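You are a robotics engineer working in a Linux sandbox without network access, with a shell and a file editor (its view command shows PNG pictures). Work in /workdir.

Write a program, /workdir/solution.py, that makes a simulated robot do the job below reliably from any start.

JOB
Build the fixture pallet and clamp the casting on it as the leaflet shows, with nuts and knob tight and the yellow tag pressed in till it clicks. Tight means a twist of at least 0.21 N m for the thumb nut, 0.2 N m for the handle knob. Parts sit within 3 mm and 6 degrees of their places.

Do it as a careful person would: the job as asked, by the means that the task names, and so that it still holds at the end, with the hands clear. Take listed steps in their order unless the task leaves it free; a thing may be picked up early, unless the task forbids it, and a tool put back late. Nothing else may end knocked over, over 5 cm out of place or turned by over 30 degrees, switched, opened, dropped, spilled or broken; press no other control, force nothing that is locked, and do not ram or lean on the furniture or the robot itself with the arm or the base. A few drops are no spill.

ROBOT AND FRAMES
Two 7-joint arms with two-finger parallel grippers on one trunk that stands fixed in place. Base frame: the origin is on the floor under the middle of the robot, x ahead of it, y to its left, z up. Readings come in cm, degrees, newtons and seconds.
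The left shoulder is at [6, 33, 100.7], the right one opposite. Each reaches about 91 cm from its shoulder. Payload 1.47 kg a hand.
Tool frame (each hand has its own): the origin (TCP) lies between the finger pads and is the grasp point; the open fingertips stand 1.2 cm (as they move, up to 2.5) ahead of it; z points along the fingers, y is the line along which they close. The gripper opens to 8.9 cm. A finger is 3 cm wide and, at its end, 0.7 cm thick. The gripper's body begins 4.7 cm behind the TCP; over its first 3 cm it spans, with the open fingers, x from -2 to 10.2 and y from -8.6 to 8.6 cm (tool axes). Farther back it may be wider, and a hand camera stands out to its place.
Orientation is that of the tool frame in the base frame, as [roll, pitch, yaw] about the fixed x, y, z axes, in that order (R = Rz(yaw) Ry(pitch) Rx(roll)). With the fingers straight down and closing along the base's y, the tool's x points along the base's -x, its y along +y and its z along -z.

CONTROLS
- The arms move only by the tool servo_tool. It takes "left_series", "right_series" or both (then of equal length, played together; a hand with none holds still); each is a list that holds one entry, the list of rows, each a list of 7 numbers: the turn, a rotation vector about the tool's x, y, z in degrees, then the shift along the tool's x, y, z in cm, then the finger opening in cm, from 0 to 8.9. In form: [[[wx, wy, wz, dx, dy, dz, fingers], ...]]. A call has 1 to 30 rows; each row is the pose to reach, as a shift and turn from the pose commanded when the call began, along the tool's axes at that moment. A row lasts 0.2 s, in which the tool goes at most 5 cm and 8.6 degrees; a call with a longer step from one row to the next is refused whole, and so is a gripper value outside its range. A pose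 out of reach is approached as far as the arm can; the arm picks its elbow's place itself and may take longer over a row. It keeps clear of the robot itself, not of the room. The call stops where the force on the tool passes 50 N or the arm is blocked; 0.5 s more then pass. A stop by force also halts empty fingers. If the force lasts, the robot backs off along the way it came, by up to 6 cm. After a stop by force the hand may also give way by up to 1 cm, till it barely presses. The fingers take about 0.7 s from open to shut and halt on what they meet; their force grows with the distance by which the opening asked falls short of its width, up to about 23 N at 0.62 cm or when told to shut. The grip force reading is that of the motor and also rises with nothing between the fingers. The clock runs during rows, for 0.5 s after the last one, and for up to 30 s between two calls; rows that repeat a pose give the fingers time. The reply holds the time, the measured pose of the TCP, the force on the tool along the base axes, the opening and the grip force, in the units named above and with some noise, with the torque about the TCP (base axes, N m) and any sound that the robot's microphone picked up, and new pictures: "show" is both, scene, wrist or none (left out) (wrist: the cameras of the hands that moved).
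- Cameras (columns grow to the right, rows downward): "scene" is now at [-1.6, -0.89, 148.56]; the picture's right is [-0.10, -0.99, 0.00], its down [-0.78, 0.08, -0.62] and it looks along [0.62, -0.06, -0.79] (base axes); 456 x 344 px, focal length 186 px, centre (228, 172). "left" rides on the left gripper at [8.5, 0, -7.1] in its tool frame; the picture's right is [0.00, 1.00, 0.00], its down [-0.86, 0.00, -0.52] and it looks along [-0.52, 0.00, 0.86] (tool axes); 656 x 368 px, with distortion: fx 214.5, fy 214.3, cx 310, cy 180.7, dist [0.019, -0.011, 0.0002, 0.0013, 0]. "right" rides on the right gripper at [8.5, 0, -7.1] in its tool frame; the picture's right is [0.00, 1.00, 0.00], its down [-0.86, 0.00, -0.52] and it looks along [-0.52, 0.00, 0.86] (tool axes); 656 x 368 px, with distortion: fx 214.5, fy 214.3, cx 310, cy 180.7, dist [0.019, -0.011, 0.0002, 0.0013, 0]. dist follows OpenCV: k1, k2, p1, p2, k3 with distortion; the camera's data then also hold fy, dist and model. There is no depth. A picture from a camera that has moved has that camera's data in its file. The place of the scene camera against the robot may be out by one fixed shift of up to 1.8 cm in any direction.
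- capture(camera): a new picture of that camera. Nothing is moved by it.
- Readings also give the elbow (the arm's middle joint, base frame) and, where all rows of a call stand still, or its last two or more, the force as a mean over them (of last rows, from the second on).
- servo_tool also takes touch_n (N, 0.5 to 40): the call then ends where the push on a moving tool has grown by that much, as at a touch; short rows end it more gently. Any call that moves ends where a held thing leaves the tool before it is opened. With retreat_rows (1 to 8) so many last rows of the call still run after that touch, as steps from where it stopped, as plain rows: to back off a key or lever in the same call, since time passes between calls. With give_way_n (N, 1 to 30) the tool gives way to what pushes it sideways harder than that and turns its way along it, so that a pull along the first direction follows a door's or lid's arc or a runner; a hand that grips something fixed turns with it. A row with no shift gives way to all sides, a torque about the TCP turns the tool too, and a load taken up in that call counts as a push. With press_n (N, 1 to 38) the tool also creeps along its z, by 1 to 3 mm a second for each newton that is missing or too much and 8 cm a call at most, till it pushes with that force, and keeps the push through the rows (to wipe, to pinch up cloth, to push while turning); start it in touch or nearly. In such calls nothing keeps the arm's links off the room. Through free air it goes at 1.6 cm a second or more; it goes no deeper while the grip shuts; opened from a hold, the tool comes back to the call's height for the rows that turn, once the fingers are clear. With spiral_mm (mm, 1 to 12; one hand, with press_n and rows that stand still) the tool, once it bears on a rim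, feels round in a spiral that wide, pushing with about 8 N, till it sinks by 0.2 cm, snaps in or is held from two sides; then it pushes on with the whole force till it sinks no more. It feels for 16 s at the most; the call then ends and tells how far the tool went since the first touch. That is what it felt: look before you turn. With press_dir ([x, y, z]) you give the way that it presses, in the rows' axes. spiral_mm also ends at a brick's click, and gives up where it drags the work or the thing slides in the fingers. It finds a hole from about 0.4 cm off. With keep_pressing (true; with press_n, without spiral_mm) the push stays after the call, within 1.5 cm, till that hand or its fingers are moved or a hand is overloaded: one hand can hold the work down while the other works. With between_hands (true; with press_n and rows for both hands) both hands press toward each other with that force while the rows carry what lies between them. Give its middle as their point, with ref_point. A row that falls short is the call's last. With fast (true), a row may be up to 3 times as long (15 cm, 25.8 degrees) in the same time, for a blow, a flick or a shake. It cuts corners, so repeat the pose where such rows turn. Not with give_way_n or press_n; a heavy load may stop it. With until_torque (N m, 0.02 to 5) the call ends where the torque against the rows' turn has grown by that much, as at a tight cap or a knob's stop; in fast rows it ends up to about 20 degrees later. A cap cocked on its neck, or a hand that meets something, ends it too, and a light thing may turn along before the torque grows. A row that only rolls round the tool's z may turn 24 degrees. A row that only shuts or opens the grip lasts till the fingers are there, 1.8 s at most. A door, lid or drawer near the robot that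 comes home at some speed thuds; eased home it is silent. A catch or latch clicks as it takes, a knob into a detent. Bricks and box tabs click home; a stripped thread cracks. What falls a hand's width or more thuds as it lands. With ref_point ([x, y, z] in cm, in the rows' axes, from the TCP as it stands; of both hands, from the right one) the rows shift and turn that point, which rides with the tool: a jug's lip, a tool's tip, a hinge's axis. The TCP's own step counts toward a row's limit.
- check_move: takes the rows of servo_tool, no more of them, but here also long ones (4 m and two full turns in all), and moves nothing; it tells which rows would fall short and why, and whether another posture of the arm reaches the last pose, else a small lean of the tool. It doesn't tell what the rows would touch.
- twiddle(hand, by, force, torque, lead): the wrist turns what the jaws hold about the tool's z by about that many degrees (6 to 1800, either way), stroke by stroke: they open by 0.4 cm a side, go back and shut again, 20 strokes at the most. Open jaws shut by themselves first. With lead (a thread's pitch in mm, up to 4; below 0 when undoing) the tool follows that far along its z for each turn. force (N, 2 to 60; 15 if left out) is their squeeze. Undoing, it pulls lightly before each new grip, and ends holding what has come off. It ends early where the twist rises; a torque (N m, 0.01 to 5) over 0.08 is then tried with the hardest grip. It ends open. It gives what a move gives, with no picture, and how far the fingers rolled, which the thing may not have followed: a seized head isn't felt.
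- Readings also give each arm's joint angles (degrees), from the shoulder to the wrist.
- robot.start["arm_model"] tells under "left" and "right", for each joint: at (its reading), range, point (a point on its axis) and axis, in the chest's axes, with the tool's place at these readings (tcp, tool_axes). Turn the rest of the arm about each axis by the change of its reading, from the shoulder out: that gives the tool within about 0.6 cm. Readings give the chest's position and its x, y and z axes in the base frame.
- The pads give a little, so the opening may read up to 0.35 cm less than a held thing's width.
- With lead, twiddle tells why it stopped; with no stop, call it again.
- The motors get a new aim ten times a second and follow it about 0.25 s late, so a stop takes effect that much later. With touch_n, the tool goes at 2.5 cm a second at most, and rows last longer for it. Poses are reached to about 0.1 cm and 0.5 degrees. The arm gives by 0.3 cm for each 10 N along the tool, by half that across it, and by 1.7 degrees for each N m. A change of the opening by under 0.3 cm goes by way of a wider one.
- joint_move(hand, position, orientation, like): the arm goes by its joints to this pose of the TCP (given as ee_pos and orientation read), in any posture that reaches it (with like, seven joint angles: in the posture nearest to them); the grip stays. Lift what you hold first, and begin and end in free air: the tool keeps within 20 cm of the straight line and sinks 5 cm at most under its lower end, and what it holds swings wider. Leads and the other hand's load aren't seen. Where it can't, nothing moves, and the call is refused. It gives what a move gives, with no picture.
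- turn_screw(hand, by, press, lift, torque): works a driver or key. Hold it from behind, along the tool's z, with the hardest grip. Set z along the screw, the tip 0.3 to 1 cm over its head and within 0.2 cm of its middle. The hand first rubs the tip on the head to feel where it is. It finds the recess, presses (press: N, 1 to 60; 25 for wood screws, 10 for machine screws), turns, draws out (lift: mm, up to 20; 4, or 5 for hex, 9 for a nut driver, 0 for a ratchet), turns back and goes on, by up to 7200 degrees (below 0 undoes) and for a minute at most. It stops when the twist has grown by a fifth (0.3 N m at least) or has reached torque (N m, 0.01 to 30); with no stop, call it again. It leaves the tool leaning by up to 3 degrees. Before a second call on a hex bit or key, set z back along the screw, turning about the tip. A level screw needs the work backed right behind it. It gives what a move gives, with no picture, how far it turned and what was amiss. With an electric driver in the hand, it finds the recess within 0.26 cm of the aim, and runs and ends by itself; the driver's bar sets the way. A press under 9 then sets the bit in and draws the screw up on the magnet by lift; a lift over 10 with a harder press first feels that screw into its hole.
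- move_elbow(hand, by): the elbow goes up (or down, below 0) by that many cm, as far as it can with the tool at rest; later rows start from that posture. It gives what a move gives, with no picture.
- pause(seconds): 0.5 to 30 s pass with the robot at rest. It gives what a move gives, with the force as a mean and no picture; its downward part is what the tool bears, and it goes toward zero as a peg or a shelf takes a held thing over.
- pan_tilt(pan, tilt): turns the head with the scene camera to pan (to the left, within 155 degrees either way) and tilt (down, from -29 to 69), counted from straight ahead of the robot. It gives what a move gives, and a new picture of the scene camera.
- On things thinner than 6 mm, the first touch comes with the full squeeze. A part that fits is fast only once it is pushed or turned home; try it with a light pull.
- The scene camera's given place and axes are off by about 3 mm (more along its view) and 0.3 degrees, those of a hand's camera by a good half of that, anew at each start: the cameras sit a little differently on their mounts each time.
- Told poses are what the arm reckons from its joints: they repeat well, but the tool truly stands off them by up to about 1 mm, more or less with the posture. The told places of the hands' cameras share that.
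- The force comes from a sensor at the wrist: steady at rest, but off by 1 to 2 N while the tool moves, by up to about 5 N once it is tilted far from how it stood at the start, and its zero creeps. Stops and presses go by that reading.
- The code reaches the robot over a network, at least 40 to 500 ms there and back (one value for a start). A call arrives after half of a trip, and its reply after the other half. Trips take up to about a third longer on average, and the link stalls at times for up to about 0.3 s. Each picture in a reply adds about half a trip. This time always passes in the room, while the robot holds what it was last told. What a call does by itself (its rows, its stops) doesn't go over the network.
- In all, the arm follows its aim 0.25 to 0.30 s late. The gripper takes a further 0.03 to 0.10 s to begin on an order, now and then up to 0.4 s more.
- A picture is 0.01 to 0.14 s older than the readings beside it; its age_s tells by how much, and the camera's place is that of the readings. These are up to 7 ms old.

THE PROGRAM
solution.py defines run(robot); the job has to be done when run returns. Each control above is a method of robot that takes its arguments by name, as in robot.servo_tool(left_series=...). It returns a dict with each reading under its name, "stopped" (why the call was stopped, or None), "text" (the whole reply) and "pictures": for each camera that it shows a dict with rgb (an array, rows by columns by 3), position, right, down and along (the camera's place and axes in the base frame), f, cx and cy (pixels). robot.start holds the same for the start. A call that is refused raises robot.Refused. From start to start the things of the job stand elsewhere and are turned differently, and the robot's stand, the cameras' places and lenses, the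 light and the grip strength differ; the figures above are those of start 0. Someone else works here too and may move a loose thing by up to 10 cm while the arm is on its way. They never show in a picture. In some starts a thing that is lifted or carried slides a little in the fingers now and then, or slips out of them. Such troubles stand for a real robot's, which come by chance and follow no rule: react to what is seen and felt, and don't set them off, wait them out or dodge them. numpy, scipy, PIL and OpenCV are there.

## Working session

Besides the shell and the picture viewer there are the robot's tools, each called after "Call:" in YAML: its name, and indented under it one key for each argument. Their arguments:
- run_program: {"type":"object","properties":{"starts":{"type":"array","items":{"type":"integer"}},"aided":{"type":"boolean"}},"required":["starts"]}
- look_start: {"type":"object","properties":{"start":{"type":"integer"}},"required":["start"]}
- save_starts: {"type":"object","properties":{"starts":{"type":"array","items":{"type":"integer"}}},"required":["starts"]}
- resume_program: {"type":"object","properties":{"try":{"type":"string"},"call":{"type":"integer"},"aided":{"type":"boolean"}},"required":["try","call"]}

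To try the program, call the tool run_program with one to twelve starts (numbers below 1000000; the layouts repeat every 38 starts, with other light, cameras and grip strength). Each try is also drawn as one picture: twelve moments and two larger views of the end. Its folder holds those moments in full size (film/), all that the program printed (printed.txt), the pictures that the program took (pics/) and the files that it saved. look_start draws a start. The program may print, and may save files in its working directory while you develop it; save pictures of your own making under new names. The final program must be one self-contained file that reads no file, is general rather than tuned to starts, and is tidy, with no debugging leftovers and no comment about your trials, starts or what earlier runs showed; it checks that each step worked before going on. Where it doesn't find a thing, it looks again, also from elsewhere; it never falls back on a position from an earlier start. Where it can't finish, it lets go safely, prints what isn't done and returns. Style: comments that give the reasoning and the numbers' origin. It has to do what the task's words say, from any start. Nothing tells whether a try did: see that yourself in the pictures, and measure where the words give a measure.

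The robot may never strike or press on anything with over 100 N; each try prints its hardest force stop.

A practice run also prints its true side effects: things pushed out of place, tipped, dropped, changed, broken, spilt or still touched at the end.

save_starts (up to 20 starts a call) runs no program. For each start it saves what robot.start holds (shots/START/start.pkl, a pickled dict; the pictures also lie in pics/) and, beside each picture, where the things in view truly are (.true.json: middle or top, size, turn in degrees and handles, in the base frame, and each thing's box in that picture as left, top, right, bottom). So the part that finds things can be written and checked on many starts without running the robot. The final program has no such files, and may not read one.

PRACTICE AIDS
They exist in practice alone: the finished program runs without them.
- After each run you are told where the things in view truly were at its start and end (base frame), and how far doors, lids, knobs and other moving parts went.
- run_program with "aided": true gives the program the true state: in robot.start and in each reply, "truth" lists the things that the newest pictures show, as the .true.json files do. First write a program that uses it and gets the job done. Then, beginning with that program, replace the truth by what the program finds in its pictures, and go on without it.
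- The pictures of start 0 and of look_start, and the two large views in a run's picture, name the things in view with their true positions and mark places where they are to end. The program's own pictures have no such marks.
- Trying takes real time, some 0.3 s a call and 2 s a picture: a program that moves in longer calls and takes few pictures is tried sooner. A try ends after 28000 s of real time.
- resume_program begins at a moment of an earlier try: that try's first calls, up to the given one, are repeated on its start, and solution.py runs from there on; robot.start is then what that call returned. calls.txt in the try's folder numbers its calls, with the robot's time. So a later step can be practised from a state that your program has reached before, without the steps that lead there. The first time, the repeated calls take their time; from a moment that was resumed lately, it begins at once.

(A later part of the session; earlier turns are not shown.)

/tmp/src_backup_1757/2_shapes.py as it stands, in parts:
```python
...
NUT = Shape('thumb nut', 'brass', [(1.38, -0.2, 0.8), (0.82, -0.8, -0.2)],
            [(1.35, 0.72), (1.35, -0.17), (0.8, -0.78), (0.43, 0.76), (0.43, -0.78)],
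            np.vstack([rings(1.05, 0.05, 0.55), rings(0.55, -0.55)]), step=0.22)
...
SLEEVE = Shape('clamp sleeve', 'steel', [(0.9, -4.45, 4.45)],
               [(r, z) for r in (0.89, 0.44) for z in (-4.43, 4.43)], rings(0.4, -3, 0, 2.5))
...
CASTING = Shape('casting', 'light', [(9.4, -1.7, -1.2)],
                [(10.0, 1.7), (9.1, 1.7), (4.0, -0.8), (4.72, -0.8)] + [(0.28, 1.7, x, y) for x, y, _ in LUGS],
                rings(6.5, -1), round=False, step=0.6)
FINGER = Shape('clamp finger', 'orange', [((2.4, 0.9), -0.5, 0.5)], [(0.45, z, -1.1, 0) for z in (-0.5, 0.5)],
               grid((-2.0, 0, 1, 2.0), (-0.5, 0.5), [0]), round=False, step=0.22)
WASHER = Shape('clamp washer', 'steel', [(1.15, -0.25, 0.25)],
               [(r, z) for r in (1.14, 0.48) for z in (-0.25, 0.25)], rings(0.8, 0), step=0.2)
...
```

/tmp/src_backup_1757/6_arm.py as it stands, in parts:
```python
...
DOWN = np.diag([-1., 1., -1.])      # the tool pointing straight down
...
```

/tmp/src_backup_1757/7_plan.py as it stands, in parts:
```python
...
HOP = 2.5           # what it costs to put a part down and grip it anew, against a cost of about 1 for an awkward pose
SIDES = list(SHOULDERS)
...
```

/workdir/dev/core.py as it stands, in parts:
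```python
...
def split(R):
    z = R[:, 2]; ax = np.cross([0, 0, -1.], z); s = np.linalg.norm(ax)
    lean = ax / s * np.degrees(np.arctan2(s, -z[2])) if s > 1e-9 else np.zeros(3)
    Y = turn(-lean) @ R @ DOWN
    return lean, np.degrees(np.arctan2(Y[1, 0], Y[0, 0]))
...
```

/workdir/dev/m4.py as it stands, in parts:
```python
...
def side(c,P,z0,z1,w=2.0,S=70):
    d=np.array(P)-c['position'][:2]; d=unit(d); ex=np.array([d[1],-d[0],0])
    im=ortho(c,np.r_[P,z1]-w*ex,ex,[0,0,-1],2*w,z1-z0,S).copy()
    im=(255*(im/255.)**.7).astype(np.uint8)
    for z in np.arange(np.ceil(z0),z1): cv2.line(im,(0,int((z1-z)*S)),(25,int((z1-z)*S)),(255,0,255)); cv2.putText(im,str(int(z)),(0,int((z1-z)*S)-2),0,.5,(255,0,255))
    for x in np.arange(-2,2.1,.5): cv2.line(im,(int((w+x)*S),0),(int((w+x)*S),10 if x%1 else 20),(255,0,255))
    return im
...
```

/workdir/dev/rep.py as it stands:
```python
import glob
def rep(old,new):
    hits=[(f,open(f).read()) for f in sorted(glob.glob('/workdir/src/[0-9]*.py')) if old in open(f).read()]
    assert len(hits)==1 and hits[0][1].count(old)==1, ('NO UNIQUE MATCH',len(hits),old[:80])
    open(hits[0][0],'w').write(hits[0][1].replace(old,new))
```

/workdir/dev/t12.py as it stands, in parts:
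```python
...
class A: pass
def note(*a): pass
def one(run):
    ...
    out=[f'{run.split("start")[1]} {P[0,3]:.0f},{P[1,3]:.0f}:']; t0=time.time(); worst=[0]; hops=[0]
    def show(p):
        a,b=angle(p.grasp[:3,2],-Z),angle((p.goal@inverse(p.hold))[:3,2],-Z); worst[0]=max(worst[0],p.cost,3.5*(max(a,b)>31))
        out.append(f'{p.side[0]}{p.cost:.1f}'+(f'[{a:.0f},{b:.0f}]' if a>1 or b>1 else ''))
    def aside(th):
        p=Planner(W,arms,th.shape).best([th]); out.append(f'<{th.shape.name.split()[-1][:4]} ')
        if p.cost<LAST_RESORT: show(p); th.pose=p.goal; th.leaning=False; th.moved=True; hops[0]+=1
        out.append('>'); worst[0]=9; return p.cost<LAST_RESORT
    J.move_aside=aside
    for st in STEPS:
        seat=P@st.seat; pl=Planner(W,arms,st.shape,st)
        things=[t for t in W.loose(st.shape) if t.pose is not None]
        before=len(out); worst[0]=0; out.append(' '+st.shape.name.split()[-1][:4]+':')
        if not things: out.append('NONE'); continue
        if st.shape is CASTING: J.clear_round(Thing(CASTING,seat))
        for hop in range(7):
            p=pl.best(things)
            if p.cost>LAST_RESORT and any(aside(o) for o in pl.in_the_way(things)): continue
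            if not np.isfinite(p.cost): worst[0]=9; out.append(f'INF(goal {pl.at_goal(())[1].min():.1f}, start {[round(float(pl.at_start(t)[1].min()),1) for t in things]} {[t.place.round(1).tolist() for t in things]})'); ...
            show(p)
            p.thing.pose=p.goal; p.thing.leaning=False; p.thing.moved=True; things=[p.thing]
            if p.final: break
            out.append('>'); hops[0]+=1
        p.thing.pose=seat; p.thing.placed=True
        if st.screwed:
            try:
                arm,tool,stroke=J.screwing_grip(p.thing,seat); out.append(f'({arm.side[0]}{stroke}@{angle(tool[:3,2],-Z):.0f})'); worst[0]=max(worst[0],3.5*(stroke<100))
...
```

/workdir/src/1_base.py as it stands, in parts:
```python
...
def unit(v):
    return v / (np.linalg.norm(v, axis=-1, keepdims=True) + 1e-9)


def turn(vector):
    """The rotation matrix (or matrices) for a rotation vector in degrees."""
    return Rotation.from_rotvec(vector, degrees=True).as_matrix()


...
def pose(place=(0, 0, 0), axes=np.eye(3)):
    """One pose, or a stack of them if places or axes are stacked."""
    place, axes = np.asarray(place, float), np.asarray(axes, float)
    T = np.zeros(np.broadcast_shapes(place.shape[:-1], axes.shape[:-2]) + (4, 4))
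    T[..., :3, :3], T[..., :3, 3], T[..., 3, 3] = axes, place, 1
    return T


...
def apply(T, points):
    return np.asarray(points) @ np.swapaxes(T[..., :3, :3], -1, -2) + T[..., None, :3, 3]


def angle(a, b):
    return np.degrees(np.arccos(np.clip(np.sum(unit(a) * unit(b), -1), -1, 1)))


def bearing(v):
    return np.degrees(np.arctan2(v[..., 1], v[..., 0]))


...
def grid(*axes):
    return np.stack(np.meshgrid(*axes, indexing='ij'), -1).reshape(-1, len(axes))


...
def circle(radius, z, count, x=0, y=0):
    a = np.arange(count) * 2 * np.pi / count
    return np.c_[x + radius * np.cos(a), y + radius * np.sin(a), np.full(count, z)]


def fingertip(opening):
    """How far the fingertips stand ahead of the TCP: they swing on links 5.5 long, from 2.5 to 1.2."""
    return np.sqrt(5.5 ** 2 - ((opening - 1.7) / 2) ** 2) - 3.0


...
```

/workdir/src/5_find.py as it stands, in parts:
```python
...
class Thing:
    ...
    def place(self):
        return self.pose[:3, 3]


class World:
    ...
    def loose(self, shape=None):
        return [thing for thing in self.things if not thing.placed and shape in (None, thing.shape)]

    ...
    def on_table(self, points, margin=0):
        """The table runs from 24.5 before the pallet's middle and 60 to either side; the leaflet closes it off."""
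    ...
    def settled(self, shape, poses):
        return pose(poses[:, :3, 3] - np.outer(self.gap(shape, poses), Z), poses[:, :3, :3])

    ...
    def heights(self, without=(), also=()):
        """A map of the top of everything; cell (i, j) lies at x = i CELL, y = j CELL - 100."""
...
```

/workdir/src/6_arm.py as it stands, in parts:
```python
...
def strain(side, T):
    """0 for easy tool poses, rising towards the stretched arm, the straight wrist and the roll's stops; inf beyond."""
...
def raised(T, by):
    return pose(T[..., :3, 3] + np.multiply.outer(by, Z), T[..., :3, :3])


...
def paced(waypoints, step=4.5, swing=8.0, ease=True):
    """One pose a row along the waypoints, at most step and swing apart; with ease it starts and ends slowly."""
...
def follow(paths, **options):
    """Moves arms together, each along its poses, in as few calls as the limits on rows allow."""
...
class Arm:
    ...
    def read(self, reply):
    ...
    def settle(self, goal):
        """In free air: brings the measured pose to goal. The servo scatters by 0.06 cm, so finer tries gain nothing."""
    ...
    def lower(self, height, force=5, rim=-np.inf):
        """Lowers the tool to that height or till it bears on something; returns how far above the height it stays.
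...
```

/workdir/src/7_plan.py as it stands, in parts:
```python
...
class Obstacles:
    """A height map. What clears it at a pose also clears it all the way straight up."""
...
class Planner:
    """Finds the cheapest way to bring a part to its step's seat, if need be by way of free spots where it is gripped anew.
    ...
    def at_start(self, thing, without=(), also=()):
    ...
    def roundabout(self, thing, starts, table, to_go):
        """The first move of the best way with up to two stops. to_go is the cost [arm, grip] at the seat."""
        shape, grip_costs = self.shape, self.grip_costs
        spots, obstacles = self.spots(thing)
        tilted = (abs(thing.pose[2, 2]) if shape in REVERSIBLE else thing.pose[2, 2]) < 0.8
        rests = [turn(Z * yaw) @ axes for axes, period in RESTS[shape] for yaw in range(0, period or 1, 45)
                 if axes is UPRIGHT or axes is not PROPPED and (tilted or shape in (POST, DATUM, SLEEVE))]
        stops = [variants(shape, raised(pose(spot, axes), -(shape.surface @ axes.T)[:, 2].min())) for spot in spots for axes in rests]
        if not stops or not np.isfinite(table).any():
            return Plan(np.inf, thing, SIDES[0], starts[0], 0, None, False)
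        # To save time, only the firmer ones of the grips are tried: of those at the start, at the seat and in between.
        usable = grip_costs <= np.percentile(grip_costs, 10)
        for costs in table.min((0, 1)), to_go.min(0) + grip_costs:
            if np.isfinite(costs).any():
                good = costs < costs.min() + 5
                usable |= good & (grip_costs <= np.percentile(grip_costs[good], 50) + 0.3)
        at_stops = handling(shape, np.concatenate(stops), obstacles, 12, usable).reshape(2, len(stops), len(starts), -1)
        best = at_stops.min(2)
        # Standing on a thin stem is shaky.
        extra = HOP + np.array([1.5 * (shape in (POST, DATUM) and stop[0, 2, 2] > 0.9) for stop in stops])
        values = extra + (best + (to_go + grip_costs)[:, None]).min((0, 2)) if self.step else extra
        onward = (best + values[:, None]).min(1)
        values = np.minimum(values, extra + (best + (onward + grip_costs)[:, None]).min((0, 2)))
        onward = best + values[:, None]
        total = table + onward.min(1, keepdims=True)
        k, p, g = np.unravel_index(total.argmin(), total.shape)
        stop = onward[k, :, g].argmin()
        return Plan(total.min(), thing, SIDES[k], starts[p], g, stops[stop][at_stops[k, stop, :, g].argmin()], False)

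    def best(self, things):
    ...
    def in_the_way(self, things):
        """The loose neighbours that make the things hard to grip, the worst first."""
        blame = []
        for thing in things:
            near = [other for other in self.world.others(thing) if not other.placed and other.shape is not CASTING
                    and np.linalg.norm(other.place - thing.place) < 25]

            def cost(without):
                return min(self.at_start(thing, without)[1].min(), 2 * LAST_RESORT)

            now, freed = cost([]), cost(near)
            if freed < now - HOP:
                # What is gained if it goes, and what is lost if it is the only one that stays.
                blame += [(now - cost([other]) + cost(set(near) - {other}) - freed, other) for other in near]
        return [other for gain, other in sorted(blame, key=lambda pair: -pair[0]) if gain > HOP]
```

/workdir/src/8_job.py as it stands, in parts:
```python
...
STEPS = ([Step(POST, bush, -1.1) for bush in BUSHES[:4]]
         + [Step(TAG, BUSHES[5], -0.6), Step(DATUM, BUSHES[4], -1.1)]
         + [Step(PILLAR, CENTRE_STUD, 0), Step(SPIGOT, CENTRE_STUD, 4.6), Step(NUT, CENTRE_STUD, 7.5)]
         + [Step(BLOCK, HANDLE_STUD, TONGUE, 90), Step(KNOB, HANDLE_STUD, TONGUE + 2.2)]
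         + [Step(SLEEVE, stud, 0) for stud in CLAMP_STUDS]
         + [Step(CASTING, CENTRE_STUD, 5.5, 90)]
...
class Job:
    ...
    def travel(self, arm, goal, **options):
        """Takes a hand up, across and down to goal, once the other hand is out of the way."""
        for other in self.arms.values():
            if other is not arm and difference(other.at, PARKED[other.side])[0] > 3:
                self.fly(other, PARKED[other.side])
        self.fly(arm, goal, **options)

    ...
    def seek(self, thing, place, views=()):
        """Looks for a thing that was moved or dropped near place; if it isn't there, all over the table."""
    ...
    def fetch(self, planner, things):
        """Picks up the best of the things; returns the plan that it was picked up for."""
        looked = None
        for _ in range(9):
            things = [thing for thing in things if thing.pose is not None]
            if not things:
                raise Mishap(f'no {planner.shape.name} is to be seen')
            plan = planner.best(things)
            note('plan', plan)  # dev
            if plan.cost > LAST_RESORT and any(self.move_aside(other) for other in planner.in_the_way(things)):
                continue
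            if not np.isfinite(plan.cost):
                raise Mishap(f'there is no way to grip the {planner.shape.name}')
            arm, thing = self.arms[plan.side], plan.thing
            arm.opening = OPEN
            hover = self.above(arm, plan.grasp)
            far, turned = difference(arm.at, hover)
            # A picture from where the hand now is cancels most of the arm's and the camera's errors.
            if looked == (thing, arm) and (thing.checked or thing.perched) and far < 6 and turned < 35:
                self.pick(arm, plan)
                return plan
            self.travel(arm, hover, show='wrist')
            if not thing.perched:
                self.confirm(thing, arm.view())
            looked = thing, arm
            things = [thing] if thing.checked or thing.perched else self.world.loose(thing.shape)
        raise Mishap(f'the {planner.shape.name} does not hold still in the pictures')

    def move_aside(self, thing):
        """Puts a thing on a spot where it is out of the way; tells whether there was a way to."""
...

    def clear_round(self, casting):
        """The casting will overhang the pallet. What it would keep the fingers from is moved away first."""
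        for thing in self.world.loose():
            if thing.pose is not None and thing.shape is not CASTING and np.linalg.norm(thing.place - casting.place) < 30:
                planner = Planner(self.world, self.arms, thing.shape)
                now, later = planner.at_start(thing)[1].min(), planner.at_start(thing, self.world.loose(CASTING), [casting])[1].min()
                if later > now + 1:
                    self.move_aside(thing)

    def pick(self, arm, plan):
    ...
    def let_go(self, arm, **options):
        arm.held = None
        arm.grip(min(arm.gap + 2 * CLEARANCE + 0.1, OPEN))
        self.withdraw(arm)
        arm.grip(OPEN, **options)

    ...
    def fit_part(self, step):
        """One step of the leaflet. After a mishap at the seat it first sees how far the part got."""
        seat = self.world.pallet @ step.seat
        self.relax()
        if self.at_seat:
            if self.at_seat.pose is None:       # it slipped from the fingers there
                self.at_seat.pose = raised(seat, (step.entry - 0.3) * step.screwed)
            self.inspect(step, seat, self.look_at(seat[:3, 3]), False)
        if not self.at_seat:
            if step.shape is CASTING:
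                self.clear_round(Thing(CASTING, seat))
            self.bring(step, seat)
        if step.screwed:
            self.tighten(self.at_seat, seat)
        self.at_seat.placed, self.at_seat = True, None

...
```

```bash
cd /workdir/dev; python - <<'E'
from rep import rep
rep('''            if np.isfinite(costs).any():
                good = costs < costs.min() + 5
                usable |= good & (grip_costs <= np.percentile(grip_costs[good], 50) + 0.3)
''','''            good = np.flatnonzero(costs < costs.min() + 5)
            usable[good[np.argsort(grip_costs[good])[:max(150, len(good) // 2)]]] = True
''')
rep('''        return [other for gain, other in sorted(blame, key=lambda pair: -pair[0]) if gain > HOP]
''','''        return [other for gain, other in sorted(blame, key=lambda pair: -pair[0]) if gain > HOP]

    def drags(self, thing):
        """Ways to slide a low thing to where it can be gripped, by the shut fingertips on its top.

        Each is a cost, the thing, the arm, the tool's pose on the thing, and the shift.
        """
        world, obstacles = self.world, Obstacles(self.world.heights([thing]))
        inside, floor = apply(thing.pose, self.shape.inside), world.floor(thing.place)
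        top = apply(thing.pose, self.shape.surface)[:, 2].max()
        leans = np.vstack([np.zeros(3)] + [circle(lean, 0, 8) for lean in (15, 30, 45)])
        axes = (turn(leans)[:, None] @ turn(np.outer(np.arange(0, 360, 30), Z)) @ DOWN).reshape(-1, 3, 3)
        tips = apply(pose(axes=axes), grid((-1.2, 1.2), (-0.7, 0.7), [fingertip(0)]))
        tips = np.array([corners[corners[:, 2] < corners[:, 2].min() + 0.1].mean(0) for corners in tips])
        for shift in np.vstack([circle(length, 0, 16) for length in (3, 6, 9)]) if top < floor + 3.7 else []:
            way, there = inside + np.linspace(0, shift, 12)[:, None], Thing(self.shape, pose(shift) @ thing.pose)
            if (obstacles.top(way, 0) < way[..., 2]).all() and world.on_table(there.place, 3) and world.floor(there.place) == floor:
                tools = pose(np.r_[thing.place[:2], min(top, 2 * thing.place[2] - floor)] + 0.4 * unit(shift) - tips, axes)
                cost = sum(obstacles.cost(T, 0) + np.array([strain(side, T) for side in SIDES])
                           for T in (tools, pose(shift / 2) @ tools, pose(shift) @ tools)) + angle(axes[:, :, 2], -Z) / 20
                k, i = np.unravel_index(cost.argmin(), cost.shape)
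                if cost.min() < LAST_RESORT:
                    total = cost.min() / 2 + self.at_start(there, [thing])[1].min() + np.linalg.norm(shift) / 10
                    yield total, thing, self.arms[SIDES[k]], tools[i], shift
''')
rep('''            if plan.cost > LAST_RESORT and any(self.move_aside(other) for other in planner.in_the_way(things)):
                continue
''','''            if plan.cost > LAST_RESORT and (any(map(self.move_aside, planner.in_the_way(things))) or self.drag(planner, things)):
                continue
''')
rep('''    def clear_round(self, casting):
        """The casting will overhang the pallet. What it would keep the fingers from is moved away first."""
        for thing in self.world.loose():
            if thing.pose is not None and thing.shape is not CASTING and np.linalg.norm(thing.place - casting.place) < 30:
                planner = Planner(self.world, self.arms, thing.shape)
                now, later = planner.at_start(thing)[1].min(), planner.at_start(thing, self.world.loose(CASTING), [casting])[1].min()
                if later > now + 1:
                    self.move_aside(thing)
''','''    def drag(self, planner, things):
        """Slides one of the things into the open; tells whether there was a way to."""
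        cost, thing, arm, tool, shift = min((way for thing in things for way in planner.drags(thing)),
                                            key=lambda way: way[0], default=[np.inf] * 5)
        note('drag', cost, thing, shift)  # dev
        if cost > LAST_RESORT:
            return False
        arm.opening = 0
        self.travel(arm, raised(tool, 3))
        arm.settle(raised(tool, 3))
        arm.lower(tool[2, 3] - 1, 4, tool[2, 3])
        follow({arm: paced([arm.aim, pose(shift) @ arm.aim], 0.5)}, press_n=4, press_dir=(-arm.aim[2, :3]).tolist())
        arm.aim = arm.at
        self.let_go(arm)
        self.seek(thing, thing.place + shift / 2)
        return True

    def clear_round(self):
        """The sleeves and the casting will stand in the fingers' way, so what lies close by the pallet is moved first."""
        world = self.world
        coming = [Thing(step.shape, world.pallet @ step.seat) for step in STEPS if step.shape in (SLEEVE, CASTING)]
        for thing in world.loose(FINGER) + world.loose(WASHER) + world.loose(NUT):
            if thing.pose is not None and np.linalg.norm(thing.place - world.pallet[:3, 3]) < 22:
                planner, gone = Planner(world, self.arms, thing.shape), world.loose(SLEEVE) + world.loose(CASTING)
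                now, later = planner.at_start(thing)[1].min(), planner.at_start(thing, gone, coming)[1].min()
                if later > min(now + 1, 4.5):
                    self.set_down(self.fetch(planner, [thing]))
''')
rep('''            if step.shape is CASTING:
                self.clear_round(Thing(CASTING, seat))
''','''            if step.shape in (SLEEVE, CASTING):
                self.clear_round()
''')
s=open('t12.py').read()
s=s.replace('''    J.move_aside=aside
''','''    def fetch(pl,things):
        for _ in range(6):
            p=pl.best(things)
            if p.cost>LAST_RESORT:
                if any(aside(o) for o in pl.in_the_way(things)): continue
                c,th,arm,tool,shift=min((w for t in things for w in pl.drags(t)),key=lambda w:w[0],default=[np.inf]*5)
                if c<LAST_RESORT:
                    out.append(f'DRAG({c:.1f} {th.place[:2]} {shift[:2]} {arm.side[0]}@{angle(tool[:3,2],-Z):.0f})'); worst[0]=9
                    T=pose(shift)@th.pose
                    if th.leaning: T=W.settled(th.shape,pose(T[:3,3],turn(Z*bearing(T[:3,0])))[None])[0]
                    th.pose,th.leaning=T,False; continue
            break
        return p
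    def set_down(p):
        out.append(f'<pre {p.thing.shape.name.split()[-1][:4]} '); worst[0]=9
        if np.isfinite(p.cost): show(p); p.thing.pose=p.goal; p.thing.leaning=False; p.thing.moved=True; hops[0]+=1
        else: out.append('INF')
        out.append('>')
    J.fetch,J.set_down=fetch,set_down
''').replace("if st.shape is CASTING: J.clear_round(Thing(CASTING,seat))","if st.shape in (SLEEVE,CASTING): J.clear_round()").replace('''            p=pl.best(things)
            if p.cost>LAST_RESORT and any(aside(o) for o in pl.in_the_way(things)): continue
''','''            p=fetch(pl,things)
''')
open('t12.py','w').write(s)
E
time python t12.py 2 3 6 21 36 31 9 22 26 0
```

```text
0 63,-4: tag:r3.8[30,30] ball:r3.6[15,15] nut:r4.3[1,60](r300@0) nut:l6.6[0,30]>l2.7[30,30](l120@30) nut:r5.5>r2.9[60,30](r285@0) hops 2 22s
2 63,-4: ball:r4.9[45,45] fing:l4.2[15,15] fing:r8.0[23,45]>r1.8 hops 1 20s
3 58,11: ball:r3.4[45,45] slee:<pre fing l8.4[15,30]>r3.5[30,30] nut:l4.5[30,30](l285@0) nut:l6.0>l2.9[60,30](l300@0) hops 2 15s
6 68,11: post:r2.5[45,45] tag:r3.4[45,45] ball:<slee r3.0[15,15]>r6.4[60,60] slee:<pre fing r6.1[30,30]><pre nut l3.3>l2.5[30,30] nut:r5.4[45,45](l300@0) hops 3 21s
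9 63,6: ball:l10.4[45,45]>r3.6[45,45] pill:r6.5[15,15]>r2.6[60,30] slee:r3.9[45,45] fing:l4.1[15,15] fing:l6.0[28,0]>l1.8 nut:l4.0[15,15](l135@15) hops 3 19s
21 53,11: post:DRAG(1.6 [68.89 -4.  ] [0. 3.] r@15)DRAG(1.6 [68.89 -1.  ] [-2.77 -1.15] l@15)DRAG(1.6 [66.12 -2.15] [2.77 1.15] r@15)DRAG(1.6 [68.89 -1.  ] [-2.77 -1.15] l@15)DRAG(1.6 [66.12 -2.15] [2.77 1.15] r@15)DRAG(1.6 [68.89 -1.  ] [-2.77 -1.15] l@15)INF(goal 0.0, start [1.0] [[66.1, -2.1, 75.0]]) slee:DRAG(3.2 [44.27 -2.22] [3. 0.] l@15)<pre fing r4.8>l2.9[30,30] hops 1 55s
22 58,11: post:r3.4[30,60] ball:r3.4[45,45] slee:<pre fing r3.8>r3.6[30,30] nut:r3.7[15,15]>l0.3(l285@0) nut:l6.4[15,15]>l3.2[60,30](l300@0) hops 3 20s
26 68,6: post:r3.8[30,30] post:r6.2[60,60] ball:r33.7[45,45]>r4.5[60,60] slee:r5.2[15,15]>l2.6[30,30] fing:l4.1[45,45] nut:l3.7[30,30](l105@30) hops 2 21s
31 63,1: tag:<slee r2.9>r2.4[15,15] ball:r3.6[45,45] fing:r5.8>l2.9[15,15] fing:r3.6 nut:DRAG(3.6 [ 73.53 -11.05] [-2.77 -1.15] r@30)DRAG(3.1 [ 70.76 -12.2 ] [-2.77 -1.15] r@15)DRAG(3.2 [ 67.99 -13.34] [2.77 1.15] r@15)DRAG(3.1 [ 70.76 -12.2 ] [-2.77 -1.15] r@15)DRAG(3.2 [ 67.99 -13.34] [2.77 1.15] r@15)DRAG(3.1 [ 70.76 -12.2 ] [-2.77 -1.15] r@15)INF(goal 0.0, start [2.4] [[68.0, -13.3, 74.8]])(r300@0) hops 2 52s
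36 53,11: slee:DRAG(3.5 [43.07 -2.55] [-5.54  2.3 ] l@30)<pre fing l4.6>r2.9[30,30] hops 1 19s
real	2m33.326s
user	3m49.556s
sys	0m1.724s
```

```bash
cd /workdir; wc -l src/*; cat src/7_plan.py
```

```text
   114 src/1_base.py
   128 src/2_shapes.py
   240 src/3_vision.py
    84 src/4_world.py
   350 src/5_find.py
   220 src/6_arm.py
   291 src/7_plan.py
   651 src/8_job.py
  2078 total


# ---------------------------------------------------------------- ways to hold and move a part

RIM = spin(Z, 18) @ pose((9.55, 0, 0)) @ spin(Z, -90)      # the casting's wall midway between two lugs, y pointing out
# Where the pads may press: a frame whose y is the closing line, the width there, the stretch along its z, and
# what a hold off the middle costs.
HANDLES = {
    POST: [(pose(), 2.1, -1.7, 3.3)],
    TAG: [(pose(), 2.4, -0.25, 0.85)],
    DATUM: [(pose(), 1.8, -1.6, -0.1)],
    PILLAR: [(pose(), 3.55, -2.3, 2.3)],
    SPIGOT: [(pose(), 3.4, 0.25, 1.45), (pose(), 7.9, -1.45, -0.3)],
    NUT: [(pose(), 2.75, -0.2, 0.8)],
    BLOCK: [(pose(), 4.8, -1.1, 1.1)],
    KNOB: [(pose(), 2.7, -0.2, 1.15)],
    SLEEVE: [(pose(), 1.8, -4.45, 4.45)],
    CASTING: [(RIM, 1.6, -0.6, 1.7), (RIM @ spin(Z, 180), 1.6, -0.6, 1.7)],
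    FINGER: [(spin(Z, a), 1.8, -0.5, 0.5) for a in (0, 180)]
    + [(spin(Z, a) @ pose((x, 0, 0)), 4.8, -0.5, 0.5, 2 * abs(x)) for a in (90, 270) for x in (-0.6, 0, 0.6)],
    WASHER: [(pose(), 2.3, -0.25, 0.25)],
}
REVERSIBLE = (PILLAR, SLEEVE, WASHER, FINGER, BLOCK)       # the same either way up
SAGGING = RIM @ spin(X, -17) @ inverse(RIM)     # the casting hangs down by about 17 degrees from a grip on its rim
CLEARANCE = 0.35    # between each open pad and the part, at the least; twice that where there is room
SLIDE = 3.5         # how far a part may slide down between the pads and still be held
HOP = 2.5           # what it costs to put a part down and grip it anew, against a cost of about 1 for an awkward pose
SIDES = list(SHOULDERS)


@functools.cache
def hand_points(width, opening, step=2.6):
    """Points on the hand as it closes from opening to width: on the pads' edges, and step apart on the rest."""
    boxes = np.array([gripper_boxes(opening), gripper_boxes(width)])
    boxes = np.stack([boxes[:, :, 0].min(0), boxes[:, :, 1].max(0)], 1)
    pads = [p[(np.isclose(p, low) | np.isclose(p, high)).sum(1) > 1]
            for low, high in boxes[[0, 1, 2, 5, 6, 7]] for p in [box_points(low, high, 0.8)]]
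    rest = [box_points(low, high, step * (1.3 if high[2] < -14 else 1)) for low, high in boxes[[3, 4, *range(8, len(boxes))]]]
    return [np.vstack(points).astype(np.float32) for points in (pads, rest)]


@functools.cache
def grips(shape):
    """All useful tool poses in the part's frame, with the width gripped and a cost that falls as the hold gets firmer.

    The tool may be pitched about the closing line, and the pads may sit off the middle to get by a neighbour.
    """
    poses, widths, costs = [], [], []
    for frame, width, low, high, *extra in HANDLES[shape]:
        tip, half = fingertip(width), (high - low) / 2
        pitches = [0] if shape is CASTING else np.arange(-90, 91, 15) if shape in REVERSIBLE else np.arange(-180, 180, 15)
        asides = [0] if shape is CASTING else np.arange(-3, 4) * 0.6 if half > 2 else np.arange(-2, 3) * 0.5
        pitch, aside, depth = grid(pitches, asides, np.arange(min(0.1, 1.5 - half), max(1.4, half), 0.3 if half > 1 else 0.2)).T
        T = pose(Z * (low + half), turn(np.outer(pitch, Y)) @ DOWN) @ pose(np.c_[aside, 0 * aside, depth - tip])
        x, _, z = np.moveaxis(apply(inverse(T), np.outer(span(low, high, 0.05), Z)), -1, 0)
        inward = np.minimum.reduce([tip - z, 4.3 - tip + z, 1.6 - abs(x), 0.7 * (1.2 + tip - z - abs(x))])
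        touching, safely = ((inward > margin).mean(1) * 2 * half for margin in (0.05, 0.4))
        T = frame @ T
        free = ~shape.holds(apply(T, np.vstack(hand_points(width + 0.5, width + 0.5))), 0.1).any(1)
        good = (touching >= min(1.3 * half, 1.6)) & (free | (shape is CASTING))
        poses += list(T[good])
        widths += [width] * good.sum()
        firmness = np.minimum((touching + safely) / 2 / min(2 * half, 3.4), 1)
        costs += list((2.4 * (1 - firmness) ** 1.5 + 0.35 * abs(aside) + sum(extra))[good])
    return np.array(poses), np.array(widths), np.array(costs)


def variants(shape, T):
    """The poses in which the part looks the same as at T. For a tilted round part one of them has its y level."""
    if shape.round:
        level = np.cross(Z, T[:3, 2]) if abs(T[2, 2]) < 0.9999 else np.cross(T[:3, 2], X)
        T = pose(T[:3, 3], np.transpose([np.cross(unit(level), T[:3, 2]), unit(level), T[:3, 2]]))
    poses = T @ spin(Z, np.arange(0, 360, 15 if shape.round else RESTS[shape][0][1]))
    return np.concatenate([poses, poses @ spin(X, 180)]) if shape in REVERSIBLE else poses


class Obstacles:
    """A height map. What clears it at a pose also clears it all the way straight up."""

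    def __init__(self, heights):
        self.heights, self.widened = heights, {}

    def top(self, points, width):
        """The highest thing within width of each point."""
        if width not in self.widened:
            disc = cv2.getStructuringElement(cv2.MORPH_ELLIPSE, (2 * round(width / CELL) + 1,) * 2)
            self.widened[width] = cv2.dilate(self.heights, disc).ravel()
        i, j = (points[..., 0] / CELL + 0.5).astype(np.int32), (points[..., 1] / CELL + 100 / CELL + 0.5).astype(np.int32)
        return self.widened[width].take(i * self.heights.shape[1] + j, mode='clip')

    def room(self, tools, points, width):
        points = apply(tools.astype(np.float32), points)
        return (points[..., 2] - self.top(points, width)).min(-1)

    def cost(self, tools, width):
        """0 where the hand has room to spare, more where it is tight, inf where it would touch."""
        cost = np.zeros(len(tools))
        pads, coarse = hand_points(width, width + 2 * CLEARANCE)
        fine = hand_points(width, width + 2 * CLEARANCE, 1.3)[1]
        # The room asked for sideways also bridges the gaps between the points.
        for few, spare, many, beside, below in ((pads, 0.8, pads, 0.2, 0.12), (coarse, 2.0, fine, 0.6, 0.4)):
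            for chunk in np.array_split(np.flatnonzero(np.isfinite(cost)), len(cost) // 1000 + 1):
                tight = chunk[self.room(tools[chunk], few, spare) < below + 0.08]
                cost[tight] += np.where(self.room(tools[tight], few, beside) < below, np.inf, 0.4)
                tight = tight[np.isfinite(cost[tight])] if many is not few else tight[:0]
                cost[tight[self.room(tools[tight], many, beside) < below]] = np.inf
        return cost

    def admit(self, tool, width, opening):
        pads, rest = hand_points(width, opening, 1.3)
        return self.room(tool[None], pads, 0.2)[0] > 0.12 and self.room(tool[None], rest, 0.6)[0] > 0.4

    def lifts(self, tools, opening, load=None):
        """By how much each pose has to rise for the hand and its load to travel freely.

        That is 2 cm clear all round, and always over a standing sleeve, in case something was moved unseen.
        """
        points = apply(tools, np.vstack(hand_points(opening, opening)))
        if load is not None:
            points = np.concatenate([points, apply(tools, load) - (SLIDE - 2) * Z], 1)
        return np.maximum(np.maximum(self.top(points, 2.4), TABLE + 9) + 2 - points[..., 2], 0).max(-1)


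def handling(shape, poses, obstacles, lift, usable=True):
    """What it costs [arm, pose, grip] to have the hand on a part at each of the poses, and lift higher up."""
    holds, widths, _ = grips(shape)
    upright, askew = -poses[:, 2, :3] @ holds[:, :3, 2].T, abs(poses[:, 2, :3] @ holds[:, :3, 1].T)
    # The hand comes straight down with a finger on either side, so the closing line has to be about level.
    p, g = np.nonzero((upright > np.cos(np.radians(62))) & (askew < 0.36) & usable)
    tools = poses[p] @ holds[g]
    cost = np.array([np.maximum(strain(side, tools), strain(side, raised(tools, lift))) for side in SIDES])
    cost += 0.7 * (angle(tools[:, :3, 2], -Z) / 45) ** 1.5 + 3 * askew[p, g]
    for width in set(widths):
        some = np.flatnonzero(np.isfinite(cost).any(0) & (widths[g] == width))
        cost[:, some] += obstacles.cost(tools[some], width)
    table = np.full((2, len(poses), len(holds)), np.inf, np.float32)
    table[:, p, g] = cost
    return table


def room_to_turn(table):
    """For a table over a round part's variants: through how many of them each hold can go on clockwise."""
    free = table < LAST_RESORT
    return np.cumprod([np.roll(free, k, 1) for k in range(table.shape[1])], 0).sum(0) - 1


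class Plan:
    """One pick and place: which hand takes which thing how, and where it puts it."""

    def __init__(self, cost, thing, side, start, grip, goal, final):
        holds, widths, _ = grips(thing.shape)
        self.cost, self.thing, self.side, self.goal, self.final = cost, thing, side, goal, final
        self.grasp, self.hold, self.width = start @ holds[grip], inverse(holds[grip]), widths[grip]


class Planner:
    """Finds the cheapest way to bring a part to its step's seat, if need be by way of free spots where it is gripped anew.

    Without a step, the part only has to get out of the way.
    """

    def __init__(self, world, arms, shape, step=None):
        self.world, self.arms, self.shape, self.step = world, arms, shape, step
        self.holds, _, self.grip_costs = grips(shape)

    def at_start(self, thing, without=(), also=()):
        starts = variants(self.shape, thing.pose)
        table = handling(self.shape, starts, Obstacles(self.world.heights([thing, *without], also)), 12)
        for k, side in enumerate(SIDES):    # other things being equal, the hand stays as it is
            p, g = np.nonzero(np.isfinite(table[k]))
            distance, turned = difference(starts[p] @ self.holds[g], self.arms[side].at)
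            table[k, p, g] += 0.3 * ramp(turned, 0, 60) + turned / 900 + distance / 300
        return starts, table + self.grip_costs

    def at_goal(self, without):
        step = self.step
        goals = variants(self.shape, raised(self.world.pallet @ step.seat, step.drop))
        # The casting is level only if the hand leans by as much as it sags.
        sag = SAGGING if self.shape is CASTING else np.eye(4)
        table = handling(self.shape, goals @ sag, Obstacles(self.world.heights(without)), step.lift)
        if step.screwed:     # the thread has to catch before the fingers can let go
            room = room_to_turn(table)
            table += np.where(room < 4, np.inf, 1.5 * np.maximum(1 - room / 16, 0))
        return goals, table

    def direct(self, thing, starts, table, goals, at_goal):
        # A part that was found leaning may sit askew in the fingers, so it had better be laid down once.
        total = table + at_goal.min(1, keepdims=True) + 2 * HOP * (thing.leaning and not thing.moved)
        k, p, g = np.unravel_index(total.argmin(), total.shape)
        return Plan(total.min(), thing, SIDES[k], starts[p], g, goals[at_goal[k, :, g].argmin()], True)

    def spots(self, thing, count=7):
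        """Free level places for the part, spread out, that are easy for both arms."""
        world, obstacles = self.world, Obstacles(self.world.heights([thing]))
        places = apply(world.pallet, grid(span(-22, 15, 1.5), span(-50, 50, 1.5), [0]))
        places[:, 2] = world.floor(places)
        size = round(self.shape.radius + 0.8, 1)
        rims = places[:, None] + circle(size, 0, 8)
        good = world.on_table(places, size + 2) & (places[:, 2] < PLATE - 1) & (np.ptp(world.floor(rims), axis=1) < 0.1)
        good &= obstacles.top(places, size) < places[:, 2] + 0.1
        if world.rack is not None:
            good &= np.linalg.norm(places[:, None, :2] - world.on_rack(RACK_HOLES)[:, :2], axis=2).min(1) > size + 0.5
        if self.step is None:       # it will stay for a while, so not where the hands have work
            for busy, radius in [(world.on_pallet((-4, 0, 0)), 22)] + ([] if thing.pose is None else [(thing.place, 10)]):
                good &= np.linalg.norm((places - busy)[:, :2], axis=1) > radius
        places = places[good]
        away = np.array([np.linalg.norm((places - shoulder)[:, :2], axis=1) for shoulder in SHOULDERS.values()])
        cost = ramp(away.max(0), 60, 90) * 3 + ramp(-away.min(0), -36, -24)
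        cost += sum(0.4 * (obstacles.top(places, width) > places[:, 2] + rise) for width, rise in ((4, 0.5), (4, 2), (6, 2)))
        chosen = []
        while len(chosen) < count and np.isfinite(cost).any():
            chosen.append(places[cost.argmin()])
            cost[np.linalg.norm(places - chosen[-1], axis=1) < 7] = np.inf
        return chosen, obstacles

    def roundabout(self, thing, starts, table, to_go):
        """The first move of the best way with up to two stops. to_go is the cost [arm, grip] at the seat."""
        shape, grip_costs = self.shape, self.grip_costs
        spots, obstacles = self.spots(thing)
        tilted = (abs(thing.pose[2, 2]) if shape in REVERSIBLE else thing.pose[2, 2]) < 0.8
        rests = [turn(Z * yaw) @ axes for axes, period in RESTS[shape] for yaw in range(0, period or 1, 45)
                 if axes is UPRIGHT or axes is not PROPPED and (tilted or shape in (POST, DATUM, SLEEVE))]
        stops = [variants(shape, raised(pose(spot, axes), -(shape.surface @ axes.T)[:, 2].min())) for spot in spots for axes in rests]
        if not stops or not np.isfinite(table).any():
            return Plan(np.inf, thing, SIDES[0], starts[0], 0, None, False)
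        # To save time, only the firmer ones of the grips are tried: of those at the start, at the seat and in between.
        usable = grip_costs <= np.percentile(grip_costs, 10)
        for costs in table.min((0, 1)), to_go.min(0) + grip_costs:
            good = np.flatnonzero(costs < costs.min() + 5)
            usable[good[np.argsort(grip_costs[good])[:max(150, len(good) // 2)]]] = True
        at_stops = handling(shape, np.concatenate(stops), obstacles, 12, usable).reshape(2, len(stops), len(starts), -1)
        best = at_stops.min(2)
        # Standing on a thin stem is shaky.
        extra = HOP + np.array([1.5 * (shape in (POST, DATUM) and stop[0, 2, 2] > 0.9) for stop in stops])
        values = extra + (best + (to_go + grip_costs)[:, None]).min((0, 2)) if self.step else extra
        onward = (best + values[:, None]).min(1)
        values = np.minimum(values, extra + (best + (onward + grip_costs)[:, None]).min((0, 2)))
        onward = best + values[:, None]
        total = table + onward.min(1, keepdims=True)
        k, p, g = np.unravel_index(total.argmin(), total.shape)
        stop = onward[k, :, g].argmin()
        return Plan(total.min(), thing, SIDES[k], starts[p], g, stops[stop][at_stops[k, stop, :, g].argmin()], False)

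    def best(self, things):
        starts = [(thing, *self.at_start(thing)) for thing in things]
        plans, to_go = [], np.zeros((2, len(self.holds)))
        if self.step:
            goals, at_goal = self.at_goal(things if len(things) == 1 else ())
            plans, to_go = [self.direct(*start, goals, at_goal) for start in starts], at_goal.min(1)
        if min([plan.cost for plan in plans] + [np.inf]) > HOP + 2:
            plans += [self.roundabout(*start, to_go) for start in starts]
        return min(plans, key=lambda plan: plan.cost)

    def in_the_way(self, things):
        """The loose neighbours that make the things hard to grip, the worst first."""
        blame = []
        for thing in things:
            near = [other for other in self.world.others(thing) if not other.placed and other.shape is not CASTING
                    and np.linalg.norm(other.place - thing.place) < 25]

            def cost(without):
                return min(self.at_start(thing, without)[1].min(), 2 * LAST_RESORT)

            now, freed = cost([]), cost(near)
            if freed < now - HOP:
                # What is gained if it goes, and what is lost if it is the only one that stays.
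                blame += [(now - cost([other]) + cost(set(near) - {other}) - freed, other) for other in near]
        return [other for gain, other in sorted(blame, key=lambda pair: -pair[0]) if gain > HOP]

    def drags(self, thing):
        """Ways to slide a low thing to where it can be gripped, by the shut fingertips on its top.

        Each is a cost, the thing, the arm, the tool's pose on the thing, and the shift.
        """
        world, obstacles = self.world, Obstacles(self.world.heights([thing]))
        inside, floor = apply(thing.pose, self.shape.inside), world.floor(thing.place)
        top = apply(thing.pose, self.shape.surface)[:, 2].max()
        leans = np.vstack([np.zeros(3)] + [circle(lean, 0, 8) for lean in (15, 30, 45)])
        axes = (turn(leans)[:, None] @ turn(np.outer(np.arange(0, 360, 30), Z)) @ DOWN).reshape(-1, 3, 3)
        tips = apply(pose(axes=axes), grid((-1.2, 1.2), (-0.7, 0.7), [fingertip(0)]))
        tips = np.array([corners[corners[:, 2] < corners[:, 2].min() + 0.1].mean(0) for corners in tips])
        for shift in np.vstack([circle(length, 0, 16) for length in (3, 6, 9)]) if top < floor + 3.7 else []:
            way, there = inside + np.linspace(0, shift, 12)[:, None], Thing(self.shape, pose(shift) @ thing.pose)
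            if (obstacles.top(way, 0) < way[..., 2]).all() and world.on_table(there.place, 3) and world.floor(there.place) == floor:
                tools = pose(np.r_[thing.place[:2], min(top, 2 * thing.place[2] - floor)] + 0.4 * unit(shift) - tips, axes)
                cost = sum(obstacles.cost(T, 0) + np.array([strain(side, T) for side in SIDES])
                           for T in (tools, pose(shift / 2) @ tools, pose(shift) @ tools)) + angle(axes[:, :, 2], -Z) / 20
                k, i = np.unravel_index(cost.argmin(), cost.shape)
                if cost.min() < LAST_RESORT:
                    total = cost.min() / 2 + self.at_start(there, [thing])[1].min() + np.linalg.norm(shift) / 10
                    yield total, thing, self.arms[SIDES[k]], tools[i], shift
```

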